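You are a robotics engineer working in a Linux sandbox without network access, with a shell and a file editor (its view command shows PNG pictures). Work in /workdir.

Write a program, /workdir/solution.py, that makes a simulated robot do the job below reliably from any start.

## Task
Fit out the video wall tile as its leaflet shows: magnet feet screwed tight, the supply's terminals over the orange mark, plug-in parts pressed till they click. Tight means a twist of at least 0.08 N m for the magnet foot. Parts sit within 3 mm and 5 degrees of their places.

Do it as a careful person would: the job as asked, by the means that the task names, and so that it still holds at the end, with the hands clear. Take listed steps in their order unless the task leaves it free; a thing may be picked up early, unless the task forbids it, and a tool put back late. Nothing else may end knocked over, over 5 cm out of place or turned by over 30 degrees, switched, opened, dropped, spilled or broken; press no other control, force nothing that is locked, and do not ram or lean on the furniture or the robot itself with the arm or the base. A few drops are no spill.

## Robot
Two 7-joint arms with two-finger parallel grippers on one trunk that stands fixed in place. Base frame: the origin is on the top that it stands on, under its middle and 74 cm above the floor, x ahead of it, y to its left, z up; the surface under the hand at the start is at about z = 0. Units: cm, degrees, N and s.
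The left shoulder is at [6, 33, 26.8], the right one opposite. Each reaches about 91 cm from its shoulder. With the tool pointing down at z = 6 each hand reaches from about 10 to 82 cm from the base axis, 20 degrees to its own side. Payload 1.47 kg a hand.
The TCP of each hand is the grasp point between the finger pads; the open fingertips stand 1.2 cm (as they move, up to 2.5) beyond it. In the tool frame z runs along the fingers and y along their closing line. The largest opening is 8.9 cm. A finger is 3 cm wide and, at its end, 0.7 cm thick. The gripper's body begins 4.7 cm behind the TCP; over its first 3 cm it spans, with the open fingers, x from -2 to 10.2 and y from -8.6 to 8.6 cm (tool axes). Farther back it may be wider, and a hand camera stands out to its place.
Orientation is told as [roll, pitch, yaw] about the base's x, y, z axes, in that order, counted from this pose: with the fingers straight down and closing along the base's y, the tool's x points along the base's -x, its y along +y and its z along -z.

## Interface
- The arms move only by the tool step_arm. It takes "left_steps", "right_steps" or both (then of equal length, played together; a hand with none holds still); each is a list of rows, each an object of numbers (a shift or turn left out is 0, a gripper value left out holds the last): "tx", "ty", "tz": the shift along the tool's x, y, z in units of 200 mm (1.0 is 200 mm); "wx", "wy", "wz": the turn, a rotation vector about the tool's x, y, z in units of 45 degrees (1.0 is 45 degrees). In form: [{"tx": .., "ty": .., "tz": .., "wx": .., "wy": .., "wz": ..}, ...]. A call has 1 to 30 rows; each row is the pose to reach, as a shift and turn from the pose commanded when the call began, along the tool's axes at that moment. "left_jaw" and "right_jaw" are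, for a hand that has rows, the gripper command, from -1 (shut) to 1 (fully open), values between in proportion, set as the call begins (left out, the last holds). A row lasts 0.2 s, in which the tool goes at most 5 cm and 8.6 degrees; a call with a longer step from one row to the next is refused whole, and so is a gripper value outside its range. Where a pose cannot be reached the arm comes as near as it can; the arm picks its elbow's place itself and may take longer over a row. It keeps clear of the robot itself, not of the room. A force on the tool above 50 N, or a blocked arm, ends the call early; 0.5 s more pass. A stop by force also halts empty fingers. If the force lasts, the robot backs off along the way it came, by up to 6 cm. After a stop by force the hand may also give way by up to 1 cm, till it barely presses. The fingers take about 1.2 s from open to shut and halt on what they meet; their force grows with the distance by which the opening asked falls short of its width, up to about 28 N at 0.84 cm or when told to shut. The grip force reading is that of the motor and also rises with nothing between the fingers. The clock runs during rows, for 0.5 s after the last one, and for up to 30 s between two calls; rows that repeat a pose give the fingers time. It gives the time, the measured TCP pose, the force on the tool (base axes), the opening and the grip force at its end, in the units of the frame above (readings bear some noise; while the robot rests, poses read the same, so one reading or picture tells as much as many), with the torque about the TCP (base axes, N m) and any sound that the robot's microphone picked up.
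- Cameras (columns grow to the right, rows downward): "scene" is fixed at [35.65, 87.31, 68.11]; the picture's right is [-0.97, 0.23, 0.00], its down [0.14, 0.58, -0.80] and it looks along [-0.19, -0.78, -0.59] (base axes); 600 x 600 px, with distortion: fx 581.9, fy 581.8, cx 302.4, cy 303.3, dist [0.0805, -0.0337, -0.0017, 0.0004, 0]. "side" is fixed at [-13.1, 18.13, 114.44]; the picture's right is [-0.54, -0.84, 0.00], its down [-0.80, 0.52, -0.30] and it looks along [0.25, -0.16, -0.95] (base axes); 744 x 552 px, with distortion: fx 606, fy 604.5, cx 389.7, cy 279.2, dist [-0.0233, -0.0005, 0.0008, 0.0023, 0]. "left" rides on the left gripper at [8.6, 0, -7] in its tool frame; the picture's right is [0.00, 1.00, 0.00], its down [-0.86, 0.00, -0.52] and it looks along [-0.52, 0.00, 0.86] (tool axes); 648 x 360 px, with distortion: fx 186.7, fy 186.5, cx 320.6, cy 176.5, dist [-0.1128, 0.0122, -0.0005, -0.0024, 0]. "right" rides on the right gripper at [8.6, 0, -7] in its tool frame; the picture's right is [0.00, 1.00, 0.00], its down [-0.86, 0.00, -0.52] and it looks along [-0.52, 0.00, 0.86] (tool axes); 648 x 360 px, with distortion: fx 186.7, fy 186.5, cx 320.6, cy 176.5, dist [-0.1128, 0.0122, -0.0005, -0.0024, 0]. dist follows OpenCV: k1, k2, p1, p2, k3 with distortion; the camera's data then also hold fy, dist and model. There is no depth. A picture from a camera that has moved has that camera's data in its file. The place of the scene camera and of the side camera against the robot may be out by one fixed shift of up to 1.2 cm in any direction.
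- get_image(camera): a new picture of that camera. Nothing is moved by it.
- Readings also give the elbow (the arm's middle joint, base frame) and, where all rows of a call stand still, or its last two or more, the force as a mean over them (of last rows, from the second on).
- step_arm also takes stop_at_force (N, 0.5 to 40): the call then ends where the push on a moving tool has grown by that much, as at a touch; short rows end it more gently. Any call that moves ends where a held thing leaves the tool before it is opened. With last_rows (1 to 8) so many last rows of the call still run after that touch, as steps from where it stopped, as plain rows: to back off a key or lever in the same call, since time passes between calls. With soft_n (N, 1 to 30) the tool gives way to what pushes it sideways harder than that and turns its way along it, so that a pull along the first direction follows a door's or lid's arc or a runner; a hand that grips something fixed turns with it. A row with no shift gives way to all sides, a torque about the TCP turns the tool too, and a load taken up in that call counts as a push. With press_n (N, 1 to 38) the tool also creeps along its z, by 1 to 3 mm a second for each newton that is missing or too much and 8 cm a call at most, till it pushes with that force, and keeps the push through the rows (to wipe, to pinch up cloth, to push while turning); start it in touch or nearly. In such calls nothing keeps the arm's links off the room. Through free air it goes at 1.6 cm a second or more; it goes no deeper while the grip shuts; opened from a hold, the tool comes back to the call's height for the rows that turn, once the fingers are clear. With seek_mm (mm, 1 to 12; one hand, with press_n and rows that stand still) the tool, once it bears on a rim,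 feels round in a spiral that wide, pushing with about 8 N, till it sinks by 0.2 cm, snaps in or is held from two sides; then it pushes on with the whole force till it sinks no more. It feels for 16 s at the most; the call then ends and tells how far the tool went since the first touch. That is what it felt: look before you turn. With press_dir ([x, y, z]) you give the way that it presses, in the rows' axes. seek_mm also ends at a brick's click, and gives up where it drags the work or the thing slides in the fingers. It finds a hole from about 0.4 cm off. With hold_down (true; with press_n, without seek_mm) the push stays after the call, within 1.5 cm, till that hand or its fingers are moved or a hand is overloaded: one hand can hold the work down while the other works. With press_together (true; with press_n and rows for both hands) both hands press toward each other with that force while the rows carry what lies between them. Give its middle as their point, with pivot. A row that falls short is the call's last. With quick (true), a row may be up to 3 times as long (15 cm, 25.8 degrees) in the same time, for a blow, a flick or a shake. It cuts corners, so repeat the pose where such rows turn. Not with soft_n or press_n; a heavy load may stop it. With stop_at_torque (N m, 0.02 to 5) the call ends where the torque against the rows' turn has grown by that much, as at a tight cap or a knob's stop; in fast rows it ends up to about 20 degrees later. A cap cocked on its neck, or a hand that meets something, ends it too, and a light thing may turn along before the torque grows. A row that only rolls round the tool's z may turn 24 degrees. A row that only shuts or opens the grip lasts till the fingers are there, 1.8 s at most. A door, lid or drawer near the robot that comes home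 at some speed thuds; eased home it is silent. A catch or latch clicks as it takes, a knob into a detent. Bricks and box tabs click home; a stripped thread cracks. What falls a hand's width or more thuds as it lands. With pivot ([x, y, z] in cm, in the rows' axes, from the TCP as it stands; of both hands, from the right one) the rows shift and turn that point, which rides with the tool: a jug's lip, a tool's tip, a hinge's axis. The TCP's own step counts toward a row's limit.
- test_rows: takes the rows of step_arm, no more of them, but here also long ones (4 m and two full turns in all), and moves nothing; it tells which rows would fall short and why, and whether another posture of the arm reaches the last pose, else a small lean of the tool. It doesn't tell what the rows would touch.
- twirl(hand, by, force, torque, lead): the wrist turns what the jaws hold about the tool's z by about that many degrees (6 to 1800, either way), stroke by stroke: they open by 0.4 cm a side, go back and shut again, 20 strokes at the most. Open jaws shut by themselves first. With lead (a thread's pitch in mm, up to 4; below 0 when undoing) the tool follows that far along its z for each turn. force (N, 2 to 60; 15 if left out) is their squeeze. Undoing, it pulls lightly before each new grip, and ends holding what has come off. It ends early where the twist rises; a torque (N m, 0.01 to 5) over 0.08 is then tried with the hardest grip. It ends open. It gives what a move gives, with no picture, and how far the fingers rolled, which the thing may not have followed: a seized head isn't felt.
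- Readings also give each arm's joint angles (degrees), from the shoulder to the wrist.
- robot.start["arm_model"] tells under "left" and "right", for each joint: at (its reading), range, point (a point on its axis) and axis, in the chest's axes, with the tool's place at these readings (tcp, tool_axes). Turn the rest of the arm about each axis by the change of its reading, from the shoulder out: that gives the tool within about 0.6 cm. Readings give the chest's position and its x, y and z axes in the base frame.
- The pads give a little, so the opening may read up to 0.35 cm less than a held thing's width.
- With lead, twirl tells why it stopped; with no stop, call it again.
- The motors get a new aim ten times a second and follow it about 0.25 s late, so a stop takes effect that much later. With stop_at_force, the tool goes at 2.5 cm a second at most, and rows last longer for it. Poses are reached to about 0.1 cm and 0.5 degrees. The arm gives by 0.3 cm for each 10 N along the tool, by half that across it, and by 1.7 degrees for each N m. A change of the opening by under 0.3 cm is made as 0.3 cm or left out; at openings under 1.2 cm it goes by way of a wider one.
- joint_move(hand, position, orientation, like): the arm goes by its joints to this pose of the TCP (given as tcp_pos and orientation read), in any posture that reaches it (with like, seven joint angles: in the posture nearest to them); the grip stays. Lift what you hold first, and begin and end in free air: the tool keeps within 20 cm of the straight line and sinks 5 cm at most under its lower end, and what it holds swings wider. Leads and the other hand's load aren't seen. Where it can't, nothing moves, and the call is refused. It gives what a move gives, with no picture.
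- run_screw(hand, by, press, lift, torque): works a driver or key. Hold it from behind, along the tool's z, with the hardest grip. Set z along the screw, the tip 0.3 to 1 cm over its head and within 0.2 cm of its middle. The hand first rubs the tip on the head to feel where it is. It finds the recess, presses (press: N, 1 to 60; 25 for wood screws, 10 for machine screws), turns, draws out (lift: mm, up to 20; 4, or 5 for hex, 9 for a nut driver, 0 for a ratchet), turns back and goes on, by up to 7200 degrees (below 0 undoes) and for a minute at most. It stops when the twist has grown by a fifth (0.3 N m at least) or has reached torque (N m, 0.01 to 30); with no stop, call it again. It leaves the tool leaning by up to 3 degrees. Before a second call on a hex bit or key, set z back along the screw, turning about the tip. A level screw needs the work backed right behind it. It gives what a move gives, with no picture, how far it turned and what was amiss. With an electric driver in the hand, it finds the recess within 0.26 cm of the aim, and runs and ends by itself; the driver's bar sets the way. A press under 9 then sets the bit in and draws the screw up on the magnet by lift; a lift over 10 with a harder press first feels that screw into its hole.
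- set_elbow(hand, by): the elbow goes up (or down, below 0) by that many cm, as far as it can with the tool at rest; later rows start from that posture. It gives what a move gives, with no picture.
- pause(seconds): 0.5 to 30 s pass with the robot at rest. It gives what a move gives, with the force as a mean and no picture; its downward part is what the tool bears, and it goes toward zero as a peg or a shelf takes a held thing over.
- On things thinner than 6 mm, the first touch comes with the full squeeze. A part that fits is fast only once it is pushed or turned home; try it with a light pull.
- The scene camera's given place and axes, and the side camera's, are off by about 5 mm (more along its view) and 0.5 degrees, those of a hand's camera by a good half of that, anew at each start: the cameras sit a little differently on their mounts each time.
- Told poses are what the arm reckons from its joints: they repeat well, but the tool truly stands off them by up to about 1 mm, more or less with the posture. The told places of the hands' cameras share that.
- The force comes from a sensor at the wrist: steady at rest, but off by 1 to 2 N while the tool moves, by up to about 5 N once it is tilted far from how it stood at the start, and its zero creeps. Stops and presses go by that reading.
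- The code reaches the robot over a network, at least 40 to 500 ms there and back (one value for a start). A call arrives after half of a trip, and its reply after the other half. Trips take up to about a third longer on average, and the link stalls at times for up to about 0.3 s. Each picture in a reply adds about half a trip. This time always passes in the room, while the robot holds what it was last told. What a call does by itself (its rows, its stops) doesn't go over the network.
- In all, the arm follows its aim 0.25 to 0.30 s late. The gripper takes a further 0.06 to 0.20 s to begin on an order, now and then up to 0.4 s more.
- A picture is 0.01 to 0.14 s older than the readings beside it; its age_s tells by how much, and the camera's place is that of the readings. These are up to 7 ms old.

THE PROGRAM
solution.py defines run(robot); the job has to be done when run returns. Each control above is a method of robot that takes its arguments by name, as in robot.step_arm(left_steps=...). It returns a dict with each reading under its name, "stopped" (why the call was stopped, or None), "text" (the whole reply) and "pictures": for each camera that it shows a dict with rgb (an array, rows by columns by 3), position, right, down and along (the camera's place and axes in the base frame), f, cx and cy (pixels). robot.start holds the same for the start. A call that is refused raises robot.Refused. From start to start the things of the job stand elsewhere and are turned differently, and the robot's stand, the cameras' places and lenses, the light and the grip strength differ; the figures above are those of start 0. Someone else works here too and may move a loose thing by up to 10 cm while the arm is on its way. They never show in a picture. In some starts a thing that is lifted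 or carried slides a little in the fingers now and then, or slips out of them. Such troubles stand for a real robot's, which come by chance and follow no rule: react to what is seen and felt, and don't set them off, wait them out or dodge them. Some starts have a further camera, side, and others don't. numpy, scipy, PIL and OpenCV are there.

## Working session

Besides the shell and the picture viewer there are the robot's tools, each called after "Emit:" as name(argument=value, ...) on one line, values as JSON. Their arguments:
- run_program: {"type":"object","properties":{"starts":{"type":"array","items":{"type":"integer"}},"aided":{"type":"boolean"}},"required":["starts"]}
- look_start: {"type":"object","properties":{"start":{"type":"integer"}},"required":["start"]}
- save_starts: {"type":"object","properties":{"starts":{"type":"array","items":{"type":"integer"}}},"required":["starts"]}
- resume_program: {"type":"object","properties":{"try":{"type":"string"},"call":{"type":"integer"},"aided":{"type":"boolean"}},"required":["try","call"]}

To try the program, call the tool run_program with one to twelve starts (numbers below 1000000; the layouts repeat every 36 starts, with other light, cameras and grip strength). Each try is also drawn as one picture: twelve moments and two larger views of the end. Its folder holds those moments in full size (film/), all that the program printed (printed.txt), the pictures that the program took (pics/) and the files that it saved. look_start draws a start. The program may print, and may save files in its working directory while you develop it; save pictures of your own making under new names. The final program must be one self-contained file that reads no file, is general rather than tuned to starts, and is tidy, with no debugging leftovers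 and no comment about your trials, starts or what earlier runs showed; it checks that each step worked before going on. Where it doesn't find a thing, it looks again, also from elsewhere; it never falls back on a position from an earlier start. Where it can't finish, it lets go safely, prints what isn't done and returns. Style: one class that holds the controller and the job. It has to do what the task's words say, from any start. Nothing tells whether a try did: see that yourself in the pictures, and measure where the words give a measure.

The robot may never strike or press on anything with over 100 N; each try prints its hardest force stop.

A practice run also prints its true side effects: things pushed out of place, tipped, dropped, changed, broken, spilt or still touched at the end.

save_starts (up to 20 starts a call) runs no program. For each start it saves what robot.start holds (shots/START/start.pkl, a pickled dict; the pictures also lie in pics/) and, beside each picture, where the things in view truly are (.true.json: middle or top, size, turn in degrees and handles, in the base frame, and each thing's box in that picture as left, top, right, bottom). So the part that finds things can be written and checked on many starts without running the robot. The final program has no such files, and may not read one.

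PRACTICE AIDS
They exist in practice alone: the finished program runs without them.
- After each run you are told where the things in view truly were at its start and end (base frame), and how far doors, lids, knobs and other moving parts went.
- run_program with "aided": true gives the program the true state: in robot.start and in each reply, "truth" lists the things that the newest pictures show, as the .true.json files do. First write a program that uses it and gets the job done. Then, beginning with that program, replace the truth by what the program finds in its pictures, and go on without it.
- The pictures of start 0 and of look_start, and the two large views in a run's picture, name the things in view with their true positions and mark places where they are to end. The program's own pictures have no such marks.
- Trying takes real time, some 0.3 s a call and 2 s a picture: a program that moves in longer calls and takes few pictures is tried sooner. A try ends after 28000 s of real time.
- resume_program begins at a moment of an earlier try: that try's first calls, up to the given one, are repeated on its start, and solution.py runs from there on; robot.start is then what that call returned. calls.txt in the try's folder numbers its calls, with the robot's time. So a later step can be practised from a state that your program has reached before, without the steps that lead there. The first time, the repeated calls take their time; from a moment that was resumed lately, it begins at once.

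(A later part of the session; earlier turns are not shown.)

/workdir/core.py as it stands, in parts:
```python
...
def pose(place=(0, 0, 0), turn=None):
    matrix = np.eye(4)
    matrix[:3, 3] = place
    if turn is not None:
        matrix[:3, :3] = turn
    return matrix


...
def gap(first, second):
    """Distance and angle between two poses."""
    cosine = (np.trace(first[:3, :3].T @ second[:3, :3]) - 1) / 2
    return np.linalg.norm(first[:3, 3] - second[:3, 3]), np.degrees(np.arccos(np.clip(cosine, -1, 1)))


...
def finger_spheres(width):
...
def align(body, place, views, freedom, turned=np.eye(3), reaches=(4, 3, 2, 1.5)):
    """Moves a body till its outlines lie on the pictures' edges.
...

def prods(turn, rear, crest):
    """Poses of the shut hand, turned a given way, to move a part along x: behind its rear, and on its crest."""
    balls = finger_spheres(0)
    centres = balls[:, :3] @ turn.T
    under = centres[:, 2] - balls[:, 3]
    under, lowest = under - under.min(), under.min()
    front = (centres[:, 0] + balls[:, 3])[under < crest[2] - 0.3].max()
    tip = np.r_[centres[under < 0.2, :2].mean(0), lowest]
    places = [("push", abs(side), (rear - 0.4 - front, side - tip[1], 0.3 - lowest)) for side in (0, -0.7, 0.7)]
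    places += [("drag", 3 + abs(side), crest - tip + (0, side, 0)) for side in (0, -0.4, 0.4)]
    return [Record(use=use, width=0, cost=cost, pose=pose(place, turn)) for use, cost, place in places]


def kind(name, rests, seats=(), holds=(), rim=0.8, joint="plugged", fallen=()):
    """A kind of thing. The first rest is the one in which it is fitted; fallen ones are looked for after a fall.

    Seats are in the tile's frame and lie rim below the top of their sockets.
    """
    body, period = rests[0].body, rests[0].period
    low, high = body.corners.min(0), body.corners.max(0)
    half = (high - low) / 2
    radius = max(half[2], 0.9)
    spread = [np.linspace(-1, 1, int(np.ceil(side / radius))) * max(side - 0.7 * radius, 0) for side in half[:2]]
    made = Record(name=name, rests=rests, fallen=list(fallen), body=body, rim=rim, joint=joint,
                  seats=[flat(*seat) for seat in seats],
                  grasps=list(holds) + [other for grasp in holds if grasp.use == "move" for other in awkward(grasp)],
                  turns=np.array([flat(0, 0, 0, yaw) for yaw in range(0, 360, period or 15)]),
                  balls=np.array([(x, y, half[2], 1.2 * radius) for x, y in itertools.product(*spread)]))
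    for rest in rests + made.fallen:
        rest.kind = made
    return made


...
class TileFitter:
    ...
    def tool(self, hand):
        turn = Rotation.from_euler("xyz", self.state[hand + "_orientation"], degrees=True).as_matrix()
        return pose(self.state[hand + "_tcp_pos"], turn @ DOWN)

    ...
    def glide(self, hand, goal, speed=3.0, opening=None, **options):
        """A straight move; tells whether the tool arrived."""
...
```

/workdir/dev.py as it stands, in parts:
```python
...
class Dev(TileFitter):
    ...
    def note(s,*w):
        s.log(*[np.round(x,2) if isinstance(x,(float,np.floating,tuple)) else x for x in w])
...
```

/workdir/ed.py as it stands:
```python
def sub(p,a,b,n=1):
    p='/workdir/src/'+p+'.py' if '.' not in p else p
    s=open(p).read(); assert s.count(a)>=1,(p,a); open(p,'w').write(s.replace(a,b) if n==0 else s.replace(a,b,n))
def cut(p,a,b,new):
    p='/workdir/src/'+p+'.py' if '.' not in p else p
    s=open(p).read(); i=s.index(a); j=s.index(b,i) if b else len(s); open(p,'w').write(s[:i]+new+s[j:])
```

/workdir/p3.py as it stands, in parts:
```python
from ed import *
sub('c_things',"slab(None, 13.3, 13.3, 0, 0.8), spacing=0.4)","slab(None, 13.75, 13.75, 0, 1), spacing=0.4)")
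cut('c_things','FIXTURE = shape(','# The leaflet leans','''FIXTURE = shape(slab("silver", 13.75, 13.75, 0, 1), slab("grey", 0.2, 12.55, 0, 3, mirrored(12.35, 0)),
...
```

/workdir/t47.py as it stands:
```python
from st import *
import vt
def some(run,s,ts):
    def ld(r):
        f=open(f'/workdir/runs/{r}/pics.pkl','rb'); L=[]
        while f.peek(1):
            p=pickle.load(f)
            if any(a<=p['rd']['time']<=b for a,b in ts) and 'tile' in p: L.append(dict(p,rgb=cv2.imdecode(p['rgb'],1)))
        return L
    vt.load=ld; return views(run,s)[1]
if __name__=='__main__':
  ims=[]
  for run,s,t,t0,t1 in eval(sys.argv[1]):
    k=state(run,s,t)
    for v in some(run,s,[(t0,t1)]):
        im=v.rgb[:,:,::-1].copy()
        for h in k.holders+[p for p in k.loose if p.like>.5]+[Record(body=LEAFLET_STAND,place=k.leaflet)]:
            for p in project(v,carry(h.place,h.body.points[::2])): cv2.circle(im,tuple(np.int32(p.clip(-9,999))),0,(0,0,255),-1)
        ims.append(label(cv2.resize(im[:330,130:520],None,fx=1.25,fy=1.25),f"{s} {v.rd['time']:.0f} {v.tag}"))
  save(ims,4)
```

```bash
cd /workdir && cat src/j_hand.py src/k_fit.py
```

```text
    # ------------------------------------------------------------------ handling

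    def reach(self, way, place):
        """Brings a hand to where it waits before it comes down on a place."""
        goal = place @ way.pose
        if not self.go(way.hand, way.joints, goal @ (LOW_HOVER if self.held[way.hand] else HOVER)):
            raise Setback("there is no free way for the arm")
        if not self.can_glide(way.hand, goal @ pose((0, 0, -3)), goal):
            self.failed[way.hand].append(way.joints)
            raise Setback("the arm cannot come down there")

    def grasp(self, hand, part, grasp, in_hand, anyhow=False):
        """Closes in on a part, stopping at a touch, and shuts the fingers on it. anyhow: another hold will do too."""
        start, goal, opening = self.tool(hand), part.place @ inv(in_hand), self.width(hand)
        self.failed[hand].append(self.joints(hand))
        self.glide(hand, goal @ pose((0, 0, max((inv(goal) @ start)[2, 3], -4.5))))
        if self.glide(hand, goal, 0.35, stop_at_force=5):
            self.set_jaws(hand, 0)
            as_meant = abs(self.width(hand) - grasp.width + 0.05) < min(0.3, 0.5 * grasp.width)
            if as_meant or anyhow and 0.7 < self.width(hand) < opening - 0.3:
                self.upset += [] if as_meant else [part.kind.name]
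                self.loose = [thing for thing in self.loose if thing is not part]
                short = (inv(self.tool(hand)) @ goal)[:3, 3] * (1, 0, 1)
                self.held[hand], part.in_hand, part.width = part, pose(short) @ in_hand, self.width(hand)
                part.centred = grasp.use == "fit"
                self.failed[hand].pop()
                return
            self.note("width", self.width(hand))
            self.set_jaws(hand, opening)
        self.note("stuck", (inv(goal) @ self.tool(hand))[:3, 3], gap(goal, self.tool(hand))[1], self.force(hand), self.width(hand), self.state["stopped"])
        self.glide(hand, start)
        self.upset.append(part.kind.name)
        self.misses.append(goal)
        raise Setback("the fingers did not get hold of it")

    def let_go(self, hand, place, opening):
        """Leaves the held part at a place and draws the hand back."""
        part, self.held[hand] = self.held[hand], None
        part.place, part.like, part.traced = place, 2, True
        self.loose.append(part)
        self.set_jaws(hand, opening)
        self.glide(hand, self.tool(hand) @ HOVER, 1.5)

    def lift(self, hand):
        """Raises the held part gently, once it is out from under the leaflet; leaves it where it is if it is caught."""
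        part, start = self.held[hand], self.tool(hand)
        corners = carry(inv(self.leaflet) @ start @ part.in_hand, part.body.points)
        behind = corners[(corners[:, 0] > -0.5) & (corners[:, 0] > corners[:, 2] / 2 - 0.8), 1]
        if len(behind) and np.abs(behind).min() < 22.5:
            start = pose(self.leaflet[:3, 1] * np.sign(behind[0]) * (23 - np.abs(behind).min()) + (0, 0, 0.15)) @ start
            self.glide(hand, start, 0.2, stop_at_force=5)
        if part.kind.joint == "screwed" and (start @ part.in_hand)[2, 3] < 2:
            leaning = self.lean(hand, pose((0, 0, 0.2)) @ start, self.joints(hand), self.joints(hand))[0]
            start = leaning if self.glide(hand, leaning, 0.2, stop_at_force=8) else self.tool(hand)
        raised = pose((0, 0, 1.3)) @ start
        self.glide(hand, raised, 0.2, stop_at_force=8)
        if self.state["stopped"] and start[2, 3] < 9:
            self.failed[hand].append(self.joints(hand))
            self.upset.append(part.kind.name)
            self.let_go(hand, start @ part.in_hand, part.width + PLAY[2])
            raise Setback("it is caught")
        self.glide(hand, raised @ pose((0, 0, -2)), 0.5, stop_at_force=12)

    def take(self, part, way, anyhow):
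        """Makes sure from right above that a part is still there, and lifts it."""
        hand = way.hand
        self.set_jaws(hand, way.opening)
        self.reach(way, part.place)
        view = self.see(hand)
        place = align(part.body, part.place, [view], (0.3, 0.3, 0, 0, 0, 4 if part.rest.period else 0))[0]
        like = likeness(view, part.body, place, self.ground_things())
        self.note("take", hand, way.grasp.use, way.grasp.width, way.opening, gap(place, part.place), like, way.cost)
        if like < 0.45 - 0.04 * self.setbacks:
            self.upset.append(part.kind.name)
            raise Setback("it is no longer where it was")
        part.place = place
        self.grasp(hand, part, way.grasp, inv(way.pose), anyhow)
        self.lift(hand)

    def ways_down(self, hand, place):
        """The ways to bring a held part to a place."""
        part = self.held[hand]
        return self.approaches(part, place, [Record(width=part.width, cost=0, pose=inv(part.in_hand))], [hand])

    def put_down(self, hand, first=()):
        """Lays a held part on the open table, in one of some poses if that can be done."""
        part = self.held[hand]
        for place in itertools.chain(first, self.free_places(part)):
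            for way in self.ways_down(hand, place)[:1]:
                self.reach(way, place)
                self.glide(hand, pose((0, 0, 2)) @ place @ way.pose)
                self.glide(hand, pose((0, 0, -0.5)) @ place @ way.pose, 0.15, stop_at_force=3)
                return self.let_go(hand, self.tool(hand) @ part.in_hand, way.opening)
        raise Setback("there is no room to put it down")

    def shove(self, part):
        """Pushes or drags a part that cannot be taken to where it has more room."""
        options = self.shoves(part)
        if not options:
            raise Setback("the fingers have no room to take it or to push it")
        way, shift = options[0].way, options[0].shift
        hand, start = way.hand, options[0].place @ way.pose
        self.note("shove", hand, way.grasp.use, shift, options[0].cost, start[:3, 2])
        self.set_jaws(hand, 0)
        self.reach(way, options[0].place)
        self.failed[hand].append(way.joints)
        self.misses.append(start)
        self.upset.append(part.kind.name)
        self.glide(hand, start @ pose((0, 0, -3)))
        if way.grasp.use == "drag":
            there = abs(self.touch(hand, start, 0.6, -0.5)[2]) < 0.4
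            self.sounds = ""
            self.push(hand, 4, start[2, 3] - 0.4)
        else:
            there = self.glide(hand, start, 0.3, stop_at_force=4)
        if there:
            start = self.tool(hand)
            self.glide(hand, pose(shift) @ start, 0.3, stop_at_force=8)
            part.place = pose((self.tool(hand) - start)[:3, 3] * (1, 1, 0)) @ part.place
            self.glide(hand, pose((0, 0, 0.4) - 0.3 * unit(shift)) @ self.tool(hand))
        self.note("shoved", there, (self.tool(hand) - start)[:3, 3])
        self.glide(hand, self.tool(hand) @ HOVER, 1.5)

    def hand_over(self, giver, fit):
        """Passes a part to the other hand, which takes it by its top."""
        part, taker = self.held[giver], OTHER[giver]
        self.set_jaws(taker, fit.grasp.width + PLAY[0])
        for option in self.meeting(giver, fit):
            take = option.give @ option.take
            if (self.go(giver, option.giving, option.give) and self.travel(taker, option.taking, take @ STAND_OFF[0])
                    and self.can_glide(taker, take @ STAND_OFF[1], take)):
                break
        else:
            raise Setback("the hands cannot meet")
        views = [self.see(taker)]
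        self.glide(taker, take @ STAND_OFF[1])
        views.append(self.see(taker))
        expected = self.tool(giver) @ part.in_hand
        part.place, support = align(part.kind.body, expected, views, (0.3, 0.3, 0.3, 0, 5, 0), self.tool(giver)[:3, :3],
                                    (8, 5, 3, 2, 1.5))
        self.note("meet", gap(part.place, expected), support, (inv(self.tool(giver)) @ part.place)[:3, 3] - part.in_hand[:3, 3], option.cost, option.give[:3, 3])
        taken = Record(**{**vars(part), "rest": part.kind.rests[0], "body": part.kind.body})
        self.grasp(taker, taken, fit.grasp, inv(option.take) @ part.in_hand)
        self.held[giver] = None
        self.set_jaws(giver, part.width + PLAY[1])
        self.glide(giver, self.tool(giver) @ pose((0, 0, -9)), 1.5)

    # ------------------------------------------------------------------ fitting

    def nudge(self, hand, shift):
        """Shifts the pose that a hand is told to keep; under load the hand itself goes less far."""
        step = np.array(shift) @ self.tool(hand)[:3, :3] / 20
        return self.call("step_arm", **{hand + "_steps": [dict(zip(("tx", "ty", "tz"), map(float, step)))]})

    def touch(self, hand, goal, high, low):
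        """Feels downward from one height over a tool pose to another; gives where from that pose the tool stopped."""
        under = goal[2, 3] + high - self.tool(hand)[2, 3]
        if under > 0:
            self.nudge(hand, (0, 0, under + 0.2))
        self.glide(hand, pose((0, 0, high + 0.15)) @ goal, 1, **({"stop_at_force": 8} if under < -1 else {}))
        if not self.state["stopped"]:
            self.glide(hand, pose((0, 0, high)) @ goal, 1)
            self.unloaded = self.force(hand)
            self.glide(hand, pose((0, 0, low)) @ goal, 0.1, stop_at_force=3)
        return self.tool(hand)[:3, 3] - goal[:3, 3]

    def push(self, hand, most, lowest=0.0, firm=0.8):
        """Pushes down ever harder till something clicks or the tool is down at a height.

        The tool gives way to the sides, and is drawn back to where it began the more the firmer it is to be.
        """
        start = self.tool(hand)[:3, 3]
        for _ in range(int(most / 1.5)):
            felt, place = self.force(hand) - self.unloaded, self.tool(hand)[:3, 3]
            if self.clicked() or felt[2] > most - 1 or place[2] < lowest:
                break
            aside = 0.022 * felt + firm * (start - place)
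            if self.nudge(hand, (*aside[:2], -np.clip(0.03 * (most - felt[2]), 0.05, 0.2)))["stopped"]:
                break
        self.note("push", felt, self.sounds, self.tool(hand)[2, 3] - lowest, (place - start)[:2], _) if most > 15 else None

    def clicked(self):
        return "snap" in self.sounds

    def ease_off(self, hand):
        self.nudge(hand, (self.force(hand) - self.unloaded) * (0.015, 0.015, 0.035))

    def sight(self, hand, seat):
        """Measures the held part and its socket in one picture.

        Gives the tool's pose with the part on its seat, and the line of sight, along which the picture tells little.
        """
        part, view = self.held[hand], self.see(hand)
        held = view.tool @ part.in_hand
        ray = unit(carry(held, part.body.middle) - view.camera[:3, 3])
        across = axes(np.cross(view.tool[:3, 1], ray), ray)
        (place, level_fit), (turned, turned_fit) = (
            align(part.body, held, [view], (0.15, 0.02, 0, 0, turn, 0), across, (6, 4, 3, 2, 1.5)) for turn in (0, 4))
        self.note("in hand", ((carry(place, part.body.middle) - carry(held, part.body.middle)) @ across)[:2],
                  Rotation.from_matrix(turned[:3, :3] @ held[:3, :3].T).as_rotvec(degrees=True) @ across[:, 1], level_fit, turned_fit)
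        if gap(turned, held)[1] > 11 + self.setbacks and turned_fit > level_fit:
            part.in_hand, part.centred = inv(view.tool) @ turned, False
            raise Setback("it has turned in the fingers")
        part.in_hand = inv(view.tool) @ place
        view.screens += [(thing.body, thing.place) for thing in self.fitted] + [(part.body, place)]
        tile = align(TILE, self.tile, [view], (0.15, 0.15, 0.05, 0.1, 0.1, 0.3))[0]
        socket = around(TILE, seat[:3, 3], part.body.radius + 1.8)
        tile = align(socket, tile, [view], (0.1, 0.1, 0, 0, 0, 0), reaches=(3, 2, 1.5))[0]
        spot = pose((tile @ seat)[:3, 3], (self.tile @ seat)[:3, :3])
        return min(spot @ part.kind.turns @ inv(part.in_hand), key=lambda tool: gap(tool, view.tool)[1]), ray

    def enter(self, hand, seat, seated, ray):
        """Touches the socket's rim to learn how low the part hangs, then probes till it sinks in or the socket yields."""
        made = self.held[hand].kind
        lower = self.touch(hand, seated @ pose((0, 0.45, 0)), made.rim + 0.9, made.rim - 0.6)[2] - made.rim
        self.note("rim", lower)
        if abs(lower) > 0.6 and not self.clicked():
            if lower > 0 and len(self.free_seats(made)) > 1:
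                self.loose += [thing for thing in self.in_seats(made) if thing.seat is seat]
            raise Setback("it does not meet its socket")
        seated = pose(lower * ray / ray[2]) @ seated
        spots = np.array(list(itertools.product(np.arange(-20, 21) / 50, np.arange(-12, 13) / 50, [0])))
        chances = np.exp(-np.linalg.norm(spots / (0.12, 0.07, 1), axis=1))
        spots = spots @ seated[:3, :3].T * (1, 1, 0)
        depth = 0.15 if made.joint == "screwed" else 0.3
        for _ in range(14):
            if self.clicked():
                return self.tool(hand)
            aim = spots[chances.argmax()]
            touched = self.touch(hand, pose(aim) @ seated, made.rim + 0.3, -0.1)[2]
            if touched > made.rim + 0.35 and not self.clicked():
                raise Setback("it has slid in the fingers")
            if made.joint != "screwed" and touched > made.rim - depth:
                self.push(hand, 11, firm=0)
            reached = self.tool(hand)[:3, 3] - seated[:3, 3]
            self.note("probe", aim @ seated[:3, :2], reached @ seated[:3, :2], made.rim - touched, made.rim - reached[2])
            if reached[2] < made.rim - depth or touched - reached[2] > 0.1:
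                return pose(reached * (1, 1, 0)) @ seated
            self.ease_off(hand)
            for tried, width in ((reached, 0.08), (aim, 0.03)):
                chances *= 1 - 0.97 * np.exp(-(np.linalg.norm((spots - tried)[:, :2], axis=1) / width) ** 4)
        raise Setback("it does not go into its socket")

    def screw(self, hand):
        """Turns a foot till it is tight; tells whether it is, and whether it went in all the way in this go."""
        part, self.held[hand], start, turned = self.held[hand], None, self.tool(hand), 0
        while True:
            reply = self.call("twirl", hand=hand, by=750, force=15, torque=0.12, lead=0.7)
            turned += reply.get("fingers rolled", 0)
            if reply["stopped"] or not reply.get("fingers rolled") or turned > 3500:
                break
            self.glide(hand, pose(start[:3, 3] - (0, 0, 0.07 * min(turned / 360, 6)), self.tool(hand)[:3, :3]), 0.2)
        self.note("turned", turned, reply["stopped"], self.sounds)
        self.held[hand], part.tight = part, "twist" in (reply["stopped"] or "")
        return part.tight and turned > 1500

    def drive(self, hand, seat, seated, opening):
        """Screws or pushes a part into the socket that it has entered and lets go; tells whether it is surely fast."""
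        part = self.held[hand]
        if part.kind.joint == "screwed":
            fast = part.centred and self.screw(hand)
        else:
            self.push(hand, 38 if part.kind.joint == "plugged" else 24, seated[2, 3] - 0.15)
            fast = self.clicked()
            self.ease_off(hand)
        self.note("at", self.tool(hand)[:3, 3] - seated[:3, 3])
        part.closing = self.tool(hand)[:3, 1]
        self.let_go(hand, self.tile @ seat, opening)
        return fast

    def press_home(self, part):
        """Feels with the shut fingertips how far a part stands above its seat, and presses on it if it does.

        Gives the height that is left: 0 once the part is home, None if it is not in its socket.
        """
        top, height = 9 - cast(part.body, (0, 0, 9), np.array([(0, 0, 8)]))[1][0], None
        for may_press in (part.kind.joint != "screwed", True, False):
            way = min(self.approaches(part, part.place, grasps("press", 0, (0, 0, top - 0.15))), default=None,
                      key=lambda way: way.cost + max(85 - way.joints[3], 0) / 10 + 4 * self.failures_near(way.hand, way.joints)
                      + np.abs(way.joints - self.joints(way.hand)).max() / 60)
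            if way is None:
                break
            hand, home = way.hand, part.place @ way.pose
            self.set_jaws(hand, 0)
            self.reach(way, part.place)
            height = self.touch(hand, home, part.kind.rim + 0.6, -0.4)[2]
            self.note("top", hand, height)
            proud = 0.17 < height < part.kind.rim + 0.3
            if proud and may_press:
                self.push(hand, 46 if part.kind.joint == "plugged" else 25, home[2, 3] - 0.3)
                self.ease_off(hand)
            self.glide(hand, home @ HOVER, 1.5)
            if abs(height) <= 0.17 or self.clicked():
                return 0
            if not (proud and may_press):
                return height if proud else None
            self.failed[hand].append(way.joints)
        return height

    def secure(self, part, seat):
        """Brings home a part that stands in a seat: by its top, or with a fresh grip across the last, which rights it.

        If neither helps, the part is taken out again.
        """
        for last in (False, False, True):
            height = self.press_home(part)
            if height == 0 and getattr(part, "tight", part.kind.joint != "screwed"):
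                return
            self.upset.append(part.kind.name)
            ways = self.approaches(part, part.place, [grasp for grasp in part.kind.grasps if grasp.use == "fit"])
            if height is None or not ways:
                raise Setback("it is not in its seat")
            way = min(ways, key=lambda way: way.cost + 8 * abs((part.place @ way.pose)[:3, 1] @ getattr(part, "closing", Z)))
            self.set_jaws(way.hand, way.opening)
            self.reach(way, part.place)
            seated, part.place = part.place @ way.pose, pose((0, 0, height)) @ part.place
            self.grasp(way.hand, part, way.grasp, inv(way.pose))
            if last:
                self.lift(way.hand)
                raise Setback("it does not go home")
            if self.drive(way.hand, seat, seated, way.opening):
                return

    def insert(self, hand):
        """Brings a held part into the mouth of a socket.

        Gives the seat, the tool's pose with the part on it, and an opening that there is room for.
        """
        made, sense = self.held[hand].kind, np.sign(self.arms[hand].axes[6, 2])
        there = blocks_of(thing for thing in self.loose if thing.like > 0.6)
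        options = [(way.cost + (made.joint == "screwed") * max(sense * way.joints[6], 0) / 80
                    + 20 * (box_distances(carry(self.tile @ seat, made.body.middle), there) < 0.3), seat, way)
                   for seat in self.free_seats(made) for way in self.ways_down(hand, self.tile @ seat)]
        if not options:
            raise Setback("it cannot be fitted as it is held")
        _, seat, way = min(options, key=lambda option: option[0])
        self.reach(way, self.tile @ seat)
        self.failed[hand].append(way.joints)
        self.glide(hand, pose((0, 0, 3.5)) @ self.tile @ seat @ way.pose)
        self.sounds = ""
        seated = self.enter(hand, seat, *self.sight(hand, seat))
        self.failed[hand].pop()
        return seat, seated, way.opening

    def install(self, hand):
        """Sets a held part into a seat and makes sure that it is fast there. A foot is tried several times."""
        part = self.held[hand]
        for again in (part.kind.joint == "screwed",) * 3 + (False,):
            try:
                seat, seated, opening = self.insert(hand)
                break
            except Setback as setback:
                if not (again and self.held[hand]):
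                    raise
                self.log(f"{part.kind.name}: {setback}")
                self.back_off(hand)
        if not self.drive(hand, seat, seated, opening):
            self.secure(part, seat)
        self.tick_off(part, seat)
```

```bash
cd /workdir && cat src/l_job.py; cat job.py job2.py job3.py; cat lg.sh dl.sh; cat ed.py
```

```text
    # ------------------------------------------------------------------ the job

    def free_seats(self, made):
        return [seat for seat in made.seats if all(thing.seat is not seat for thing in self.fitted)]

    def tick_off(self, part, seat):
        part.seat, self.setbacks, self.searches, self.failed = seat, 0, 0, {hand: [] for hand in HANDS}
        self.fitted, self.misses = self.fitted + [part], []
        self.loose = [thing for thing in self.loose if thing is not part and self.free_seats(thing.kind)]
        self.log(part.kind.name, "fitted")

    def move_aside(self, thing):
        """Lays a part down on the open table."""
        part = self.examine(thing)
        plan = self.plan(part, aside=True)
        if plan is None:
            raise Setback(f"the {part.kind.name} cannot be moved aside")
        self.take(part, plan.way, True)
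        self.put_down(plan.way.hand, [plan.relay])

    def free_tight_spot(self, made):
        """Moves a part that would be hard to get at once the earlier ones stand on the tile; tells if there was one."""
        earlier = itertools.takewhile(lambda other: other is not made, PARTS)
        besides = [Record(body=other.body, place=self.tile @ seat) for other in earlier for seat in other.seats]
        for thing in self.loose:
            if thing.kind is made and np.abs(carry(inv(self.tile), middle(thing))).max() < 26:
                now, later = (min((way.cost for way in self.approaches(thing, thing.place, made.grasps, HANDS, more)),
                                  default=99) for more in ([], besides))
                if later > now + 3:
                    self.note("tight", now, later)
                    self.move_aside(thing)
                    return True
        return False

    def make_room(self, part):
        """Leaves a part that cannot be taken till last, moves a neighbour away, or else pushes it into the open."""
        near = [thing for thing in self.others(part) if thing.kind.joint != "screwed"
                and box_distances(carry(part.place, part.body.points), blocks_of([thing])).min() < 3]
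        if self.setbacks < len(self.free_seats(part.kind)) - 1 and self.on_bench(middle(part)[None])[0]:
            part.like = 0.52
        elif near and self.setbacks % 3 < 2:
            self.move_aside(near[self.setbacks % len(near)])
        else:
            self.shove(part)
        raise Setback("the fingers had no room to take it")

    def look_for(self, made):
        """Searches the table for a part: by what has changed, and every other time afresh from new places."""
        near, self.slipped_at = self.slipped_at, None
        self.searches = self.searches + 1 if near is None else 1
        self.upset.append(made.name)
        if self.searches % 2:
            self.trace(made, self.tile[:3, 3] if near is None else near)
        else:
            self.survey(SPOTS + self.random.uniform(-7, 7, (len(SPOTS), 2)), made)
        raise Setback("it had to be searched for")

    def advance(self, made):
        """Fits a part of a kind to one of its free seats, or else does what has to come first."""
        found = [thing for thing in self.loose if thing.kind is made and thing.like > 0]
        if self.slipped_at is not None or not found or self.setbacks % 6 == 5:
            return self.look_for(made)
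        part = self.examine(max(found, key=lambda thing: thing.like))
        for seat, turn in itertools.product(self.free_seats(made), made.turns):
            distance, angle = gap(part.place, self.tile @ seat @ turn)
            if distance < 0.9 and angle < 15:
                part.place, self.sounds = self.tile @ seat, ""
                self.secure(part, seat)
                return self.tick_off(part, seat)
        plan, rest = self.plan(part), part.rest
        if plan is None or self.setbacks % 6 == 4 and plan.way.cost > 6:
            return self.make_room(part)
        self.take(part, plan.way, plan.relay is not None)
        if plan.relay is not None:
            return self.put_down(plan.way.hand, [plan.relay])
        if plan.fit.hand != plan.way.hand:
            self.hand_over(plan.way.hand, plan.fit)
            if made.body.radius > 3.5 and any(rest is fallen for fallen in made.fallen):
                return self.put_down(plan.fit.hand)
        self.install(plan.fit.hand)

    def back_off(self, hand):
        """Draws a hand back from what it is near."""
        back = self.tool(hand) @ pose((0, 0, -5))
        now, then = self.clearance(hand, np.vstack([self.joints(hand), self.inverse(hand, back, [self.joints(hand)])[0]]),
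                                   self.obstacles())
        if self.held[hand] and back[2, 2] < -0.65 and now < 1.5:
            self.lift(hand)
        elif now < min(1.5, then):
            self.glide(hand, back, 0.5, stop_at_force=12)

    def recover(self):
        """Frees the hands, and lays down what they hold."""
        for hand in sorted(HANDS, key=lambda hand: bool(self.held[hand])):
            self.back_off(hand)
        for hand in HANDS:
            if self.held[hand]:
                self.put_down(hand)

    def persist(self, step, made, done, tries):
        """Repeats a step for a kind of part till it is done, and begins anew after each setback."""
        self.setbacks = 0
        for _ in range(2 * tries * len(made.seats)):
            try:
                self.recover()
                if done(step(made)):
                    return True
            except (Setback, self.robot.Refused) as setback:
                self.log(f"{made.name}: {setback}")
                self.setbacks += 1
            if self.setbacks >= tries:
                break
        return False

    def withdraw(self):
        """Leaves the hands empty and clear of the work."""
        for _ in range(3):
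            try:
                self.recover()
                break
            except (Setback, self.robot.Refused) as setback:
                self.log(setback)
        for hand in HANDS:
            if self.held[hand]:
                self.glide(hand, pose((0, 0, -14)) @ self.tool(hand), 0.5, stop_at_force=4)
                self.let_go(hand, self.tool(hand), self.width(hand) + PLAY[0])
            self.go(hand, self.homes[hand][0])

    def run(self):
        try:
            self.find_tile()
            self.survey(SPOTS)
            for made in PARTS:
                self.persist(self.free_tight_spot, made, lambda moved: not moved, 4)
            for made in PARTS:
                if not self.persist(self.advance, made, lambda _: not self.free_seats(made), 30):
                    raise Setback(f"gave up on the {made.name}")
        except (Setback, self.robot.Refused) as setback:
            self.log(setback)
        self.withdraw()
        missing = [f"{made.name} ({len(self.free_seats(made))})" for made in PARTS if self.free_seats(made)]
        self.log("not fitted: " + ", ".join(missing) if missing else "the tile is fitted out")


def run(robot):
    TileFitter(robot).run()
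def run(robot):
    s=Dev(robot)
    try: s.run()
    except Exception:
        import traceback; s.log(traceback.format_exc()); print('EXC')
    finally:
        s.dump(); print('fitted',len(s.fitted),'t',s.state['time'])
CASES=[('045_start125',2230,8),('045_start119',747,0),('045_start119',1557,0)]
def run(robot):
    s=Dev(robot); name,t,i=min(CASES,key=lambda c:abs(c[1]-s.state['time'])); s.restore(name); made=PARTS[i]; n=len(s.fitted)
    s.failed={h:[] for h in HANDS}; s.misses=[]; s.slipped_at=None
    try:
        s.persist(s.advance,made,lambda _:len(s.fitted)>n,9)
    except Exception:
        import traceback; s.log(traceback.format_exc()); print('EXC')
    s.dump()
class Stress(Dev):
    """drops parts on their way, as a slip would"""
    KINDS=range(0,10); DROPS=1; LIMIT=15
    def __init__(s,robot):
        super().__init__(robot); s.R=np.random.default_rng(int(abs(s.state['left_tcp_pos'][0]*1000+s.cameras['left'].optics['focal'][0]*100))); s.due=s.DROPS; s.armed=False; s.sunk=0
    def drop(s,h):
        part=s.held[h]; s.due-=1; s.armed=False
        if part.kind.joint=='screwed' and s.R.random()<0 and s.tool(h)[2,2]<-.9:
            T=s.tool(h)@pose(turn=rot('x',s.R.choice([-40,40])))
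            q,ok=s.inverse(h,T,[s.joints(h)])
            if ok[0] and s.clearance(h,q,s.obstacles())[0]>1: s.glide(h,T)
        P=s.tool(h)@part.in_hand; c=carry(P,part.body.middle); s.held[h]=None
        s.set_jaws(h,part.width+1); s.call('pause',seconds=1.5); s.snap(h,'drop')
        T=[t for t in s.pics[-1]['truth'] or [] if t['name']==part.kind.name and not any(np.linalg.norm(middle(f)-t['centre'])<.9 for f in s.fitted+[x for x in s.others(part) if x.like>.56])]
        t=min(T,key=lambda t:np.linalg.norm((t['centre']-c)[:2]),default=None)
        s.note('DROP',part.kind.name,c.round(1),'tilt',round(np.degrees(np.arccos(P[2,2].clip(-1,1)))),'->',t and (t['centre'],t['tilt']).__str__(),'TILE' if t and np.abs(carry(inv(s.tile),t['centre'])[:2]).max()<12.6 else '')
        s.upset.append(part.kind.name); s.slipped_at=s.tool(h)[:3,3]
        if t and t['centre'][2]<.3: s.slipped_at=None; s.skip(part.kind,'SUNK')
        raise Setback('dropped')
    def skip(s,made,why):
        s.log(why,made.name); s.fitted.append(Record(kind=made,body=made.body,place=pose((0,0,-300)),seat=s.free_seats(made)[0])); s.due=s.DROPS; s.setbacks=0
    def hop(s,h,*a,**k):
        r=super().hop(h,*a,**k)
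        if s.held[h] and not s.held[OTHER[h]] and s.due>0 and s.tool(h)[0,3]>8 and s.R.random()<.17: s.drop(h)
        return r
    def sight(s,h,seat):
        if s.due>0: s.drop(h)
        return super().sight(h,seat)
    def tick_off(s,p,seat): s.due=s.DROPS if p.kind.joint=='screwed' else 1; return super().tick_off(p,seat)
    def screw(s,h):
        part,s.held[h]=s.held[h],None; r=s.call('twirl',hand=h,by=400,force=15,torque=.12,lead=.7); s.held[h]=part; part.tight=True
        s.note('turned',r.get('fingers rolled'),r['stopped']); return not r['stopped']
    def run(s):
        s.find_tile(); s.survey(SPOTS)
        for made in PARTS: s.due=0; s.persist(s.free_tight_spot,made,lambda moved:not moved,4)
        for i in s.KINDS:
            made=PARTS[i]; s.due=s.DROPS
            while s.free_seats(made):
                if not s.persist(s.advance,made,lambda _:not s.free_seats(made),s.LIMIT):
                    s.skip(made,'GAVEUP')
                    if i==1: s.skip(PARTS[2],'SKIPPED')
        s.withdraw()
def run(robot):
    s=Stress(robot)
    try: s.run()
    except Exception:
        import traceback; s.log(traceback.format_exc()); print('EXC')
    finally:
        s.dump()
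#!/bin/bash
# lg.sh run start [from-time] [to-time]
grep -v "^\[[0-9]*\] pic" runs/$1_start$2/log.txt | awk -v a=${3:-0} -v b=${4:-99999} '{t=substr($1,2)+0; if(!/^\[/ || (t>=a&&t<=b))print}' | sed 's/  */ /g; s/\[ /\[/g; s/ \]/\]/g; s/the twist at the wrist rose to the torque asked for/tight/; s/magnet foot/foot/' | cut -c1-170
#!/bin/bash
# one line per drop: dl.sh run start [t0 t1]
./lg.sh $1 $2 $3 $4 | grep "DROP\|traced\|measured\|GAVE\|SUNK\| fitted$\|\] [a-z ]*: \|shove\|LOST\|Error" | grep -v "dropped\|searched" | sed 's/np.float64//g; s/ [a-z]* [a-z]* fitted$/ OK/; s/^\[[0-9]*\] [a-z ]*: //; s/it is not where it was thought to be/NT/; s/the fingers did not get hold of it/nohold/; s/the fingers have no room to take it or to push it/NOPUSH/; s/the fingers had no room to take it/noroom/; s/no camera gets a view of it/noview/; s/it is no longer where it was/gone/; s/it slipped out of the fingers/SLIP/; s/the arm cannot come down there/nodown/; s/there is no free way for the arm/noway/; s/measured \([0-9]\) \(\[[^]]*\]\) \[\([0-9.]*\)[^]]*\]/m\1\2\3/; s/TILTED /T/; s/ \(0\|90\|180\|42\)\.0$//; s/\(\.[0-9]\)[0-9]\([] ]\)/\1\2/g; s/  */ /g; s/DROP [a-z]* /DROP /; s/\] m/]m/; s/^\[[0-9]*\] \(traced\|OK\|GAVE\|SUNK\)/\1/' | cut -c1-110 | tr '\n' '|' | sed 's/|\(\[[0-9]*\] \(DROP\| *LOST\)\)/\n\1/g' | awk -v n=${MIN:-0} 'gsub(/\|/,"|")>=n' | cut -c1-${CAP:-700}; echo
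def sub(p,a,b,n=1):
    p='/workdir/src/'+p+'.py' if '.' not in p else p
    s=open(p).read(); assert s.count(a)>=1,(p,a); open(p,'w').write(s.replace(a,b) if n==0 else s.replace(a,b,n))
def cut(p,a,b,new):
    p='/workdir/src/'+p+'.py' if '.' not in p else p
    s=open(p).read(); i=s.index(a); j=s.index(b,i) if b else len(s); open(p,'w').write(s[:i]+new+s[j:])
```

```bash
cd /workdir && cp -r src src_bak7 && cat > build.py <<'E'
import sys,glob,ast,re
src=''.join(open(f).read() for f in sorted(glob.glob('/workdir/src/*.py')))
open('/workdir/core.py','w').write(src)
if len(sys.argv)>1: src+='\n'+open('/workdir/dev.py').read()+'\n'+open(sys.argv[1]).read()
else:
    drop=set()
    for n in ast.walk(ast.parse(src)):
        if isinstance(n,ast.Expr) and ast.unparse(n).startswith('self.note('): drop|=set(range(n.lineno,n.end_lineno+1))
    src=''.join(l for i,l in enumerate(src.splitlines(True),1) if i not in drop)
    src=re.sub(r'\n{4,}','\n\n\n',src); src=re.sub(r'\n{3,}(    # ---)',r'\n\n\1',src)
    assert 'note(' not in src
open('/workdir/solution.py','w').write(src)
compile(src,'solution.py','exec')
E
python3 - <<'E'
from ed import *
sub('j_hand','''        part.place, support = align(part.kind.body, expected, views, (0.3, 0.3, 0.3, 0, 5, 0), self.tool(giver)[:3, :3],
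                                    (8, 5, 3, 2, 1.5))
        self.note("meet", gap(part.place, expected), support,''','''        part.place = align(part.kind.body, expected, views, (0.3, 0.3, 0.3, 0, 5, 0), self.tool(giver)[:3, :3],
                           (8, 5, 3, 2, 1.5))[0]
        self.note("meet", gap(part.place, expected),''')
cut('c_things','def prods(','def kind(','''def prods(turn, rear, crest):
    """Poses of the shut hand, turned a given way, to move a part along x: behind its rear, and on its crest.

    Behind it, the fingertips stand near the ground, or high enough to pass over the tile's rim or its sockets.
    """
    balls = finger_spheres(0)
    centres = balls[:, :3] @ turn.T
    under = centres[:, 2] - balls[:, 3]
    under, lowest = under - under.min(), under.min()
    tip = np.r_[centres[under < 0.2, :2].mean(0), lowest]
    places = [("drag", 7 + abs(side), crest - tip + (0, side, 0)) for side in (0, -0.4, 0.4)]
    for level in (0.3, 0.72, 1.1):
        pushing = under < crest[2] - level - 0.25
        if pushing.any():
            front = (centres[:, 0] + balls[:, 3])[under < crest[2] - level].max()
            places += [("push", level + abs(side), (rear - 0.4 - front, side - tip[1], level - lowest))
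                       for side in (0, -0.7, 0.7)]
    return [Record(use=use, width=0, cost=cost, pose=pose(place, turn)) for use, cost, place in places]


''')
sub('j_hand','''        self.upset.append(part.kind.name)
        self.glide(hand, start @ pose((0, 0, -3)))
''','''        self.upset.append(part.kind.name)
        part.like, part.traced = 2, True
        self.glide(hand, start @ pose((0, 0, -3)))
''')
E
python3 build.py job2.py; cat t58.py; export OMP_NUM_THREADS=1 OPENBLAS_NUM_THREADS=1; time python3 t58.py "[('045',125,2238)]" | cut -c1-200 | head -20
```

```text
from st import *
for run,s,t in eval(sys.argv[1]):
  k=state(run,s,t); p=k.loose[0]; k.setbacks=1; k.failed={h:[] for h in HANDS}; k.misses=[]; print(s,p.kind.name,middle(p),carry(inv(k.tile),middle(p)))
  t=time.time(); P=k.plan(p); print(P and (round(P.cost,1),P.way.grasp.width,P.relay is not None),round(time.time()-t,1)); t=time.time(); O=k.shoves(p); print(len(O),round(time.time()-t,1))
  for o in O[:3]: print('  ',o.way.grasp.use,o.way.hand,o.shift,round(o.cost,1),(o.place@o.way.pose)[:3,2])
125 locating pin [46.45  8.47  3.18] [10.    7.32  3.18]
None 0.3
459 2.5
   push right [-3.  0.  0.] 2.7 [ 0.  0. -1.]
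   push right [5. 0. 0.] 2.9 [ 0.  0. -1.]
   push left [-3.  0.  0.] 3.5 [ 0.  0. -1.]
real	0m4.261s
user	0m3.833s
sys	0m0.248s
```

Emit:
resume_program(try="045_start125", call=1242, aided=true)

```text
start 125: the program ran to its end; ended at 2577 s after 216 calls; force stops 0; side effects: none; picture: runs/051_start125/film.png
truly, at the start (base frame, cm): power supply middle [20.5, -24.1, 1.5], turned -88.0 degrees; hub cover middle [33.6, -22.3, 1.5], turned -95.0 degrees; magnet foot middle [31.4, 41.7, 1.2], turned -92.0 degrees; magnet foot middle [23.4, 18.4, 1.2], turned -19.0 degrees; magnet foot middle [32.2, 17.2, 1.0], turned 170.0 degrees; magnet foot middle [19.1, 20.5, 1.2], turned 178.0 degrees; locating pin middle [19.7, 12.7, 0.7], turned 92.0 degrees; locating pin middle [54.8, 35.8, 0.7], turned 75.0 degrees; side lock middle [43.3, 18.2, 0.8], turned -87.0 degrees; side lock middle [40.0, 40.3, 0.8], turned 143.0 degrees; power inlet middle [41.1, -17.7, 1.4], turned -123.0 degrees; power outlet middle [48.8, -25.3, 1.4], turned -141.0 degrees; carrying handle middle [10.8, 11.7, 0.7], turned -156.0 degrees; hub board middle [56.7, -36.3, 0.9], turned -17.0 degrees; receiving card middle [61.3, -45.2, 0.8], turned -22.0 degrees; video wall tile middle [36.5, 1.0, 2.2], turned -90.0 degrees
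truly, at the end (base frame, cm): power supply middle [31.2, 1.1, 3.9], turned -90.0 degrees; hub cover middle [37.9, 1.1, 3.9], turned -90.0 degrees; magnet foot middle [46.6, 11.1, 3.9], turned 104.0 degrees; magnet foot middle [46.6, -9.1, 3.9], turned 17.0 degrees; magnet foot middle [26.4, 11.1, 3.9], turned 155.0 degrees; magnet foot middle [26.4, -9.1, 3.9], turned -94.0 degrees; locating pin middle [46.9, 8.8, 3.1], turned 45.0 degrees; locating pin middle [47.0, 6.2, 4.1], turned -170.0 degrees; side lock middle [36.5, -9.2, 3.7], turned -90.0 degrees; side lock middle [36.5, 11.2, 3.7], turned 90.0 degrees; power inlet middle [26.3, 5.6, 4.0], turned -168.0 degrees; power outlet middle [26.3, -3.6, 4.0], turned -51.0 degrees; carrying handle middle [10.8, 11.7, 0.7], turned -156.0 degrees; video wall tile middle [36.5, 1.0, 2.2], turned -90.0 degrees; tile leaflet middle [62.4, 1.0, 13.3], turned -90.0 degrees; lock holder middle [43.5, 28.0, 0.7], turned -90.0 degrees
```

```bash
cd /workdir && ./lg.sh 051 125 | head -40; cat t57.py
```

```text
[2230] restored 2229.8 advance
[2230] -- locating pin
[2238] measured 1 [46.47 8.49 3.13] [1.76 1.53 1.05] 90.0
[2238] shove right push [5. 0. 0.] 2.9 [0. 0. -1.]
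[2254] shoved True [1.69 0.09 0.72]
[2256] locating pin: the fingers had no room to take it
[2256] -- locating pin
[2265] measured 1 [47.24 8.98 3.26] [1.52 1.46 1.31] 90.0
[2265] shove left push [-4. 0. 0.] 2.81 [0. 0. -1.]
[2292] shoved True [-3.67 0. 0.41]
[2294] locating pin: the fingers had no room to take it
[2294] -- locating pin
[2304] measured 1 [46.36 8.48 3.07] [1.78 1.46 1.06] 90.0
[2304] shove left push [5. 0. 0.] 4.51 [0. 0. -1.]
[2319] shoved True [0.77 -0.06 0.45]
[2320] locating pin: the fingers had no room to take it
[2320] -- locating pin
[2329] measured 1 [46.59 8.32 3.08] [1.61 1.36 1.05] 90.0
[2329] shove right push [5. 0. 0.] 3.98 [0. -0.37 -0.93]
[2357] shoved True [0.91 0.02 0.41]
[2358] locating pin: the fingers had no room to take it
[2358] -- locating pin
[2367] measured 1 [47.02 8.53 3.17] [1.62 1.44 1.08] 90.0
[2367] shove right push [-4.33 2.5 0.] 4.55 [0. 0. -1.]
[2385] shoved True [-1.87 1.05 0.32]
[2386] locating pin: the fingers had no room to take it
[2386] -- locating pin
[2432] locating pin: it had to be searched for
[2432] -- locating pin
[2461] measured 1 [54.79 35.72 0.62] [1.84 1.78 1.49] 90.0
[2468] take left give 0.54 2.04 [0.14 0.32] 0.92 0.0
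[2503] TRUE left [0.07 0.02 -0.04] tilt 45 44.9
[2506] TRUE left [0.07 0.02 -0.04] tilt 45 44.9
[2506] meet [0.18 1.33] [-0.02 0.13 -0.12] 3.22 [37.24 26.08 9.77]
[2524] TRUE right [-0.06 0. 0.06] tilt 1 0.1
[2524] in hand [-0.06 -0.01] -3.19 0.54 0.61
[2530] rim 0.12
[2541] probe [0. 0.] [-0.02 -0.05] 0.04 0.2
[2548] push [-0.4 2.5 21.6] -0.04 [-0.02 0.06] 9
[2549] at [-0.02 0.05 -0.2]
from t47 import *
ims=[]
for run,s,t0,t1,X,half in eval(sys.argv[1]):
    for v in some(run,s,[(t0,t1)]):
        if v.tag in('examine','take','drop') and visible(v,np.array([X],float))[0]: ims.append(label(zoom(v,X,half,260),f"{s} {v.rd['time']:.0f} {v.tag}"))
save(ims[:10],5)
```

```bash
cd /workdir && export OMP_NUM_THREADS=1; python3 t57.py "[('051',125,2230,2390,(46.5,8.5,3.1),4.5)]" >/dev/null; grep -c . runs/051_start125/calls.txt; awk '$0~/step_arm/' runs/051_start125/calls.txt | tail -n +1 | sed -n 1,3p | cut -c1-200; ./lg.sh 051 125 2238 2300 | grep ">"
```

```text
1458
49 98.4 s step_arm
59 113.2 s step_arm
60 117.2 s step_arm
```

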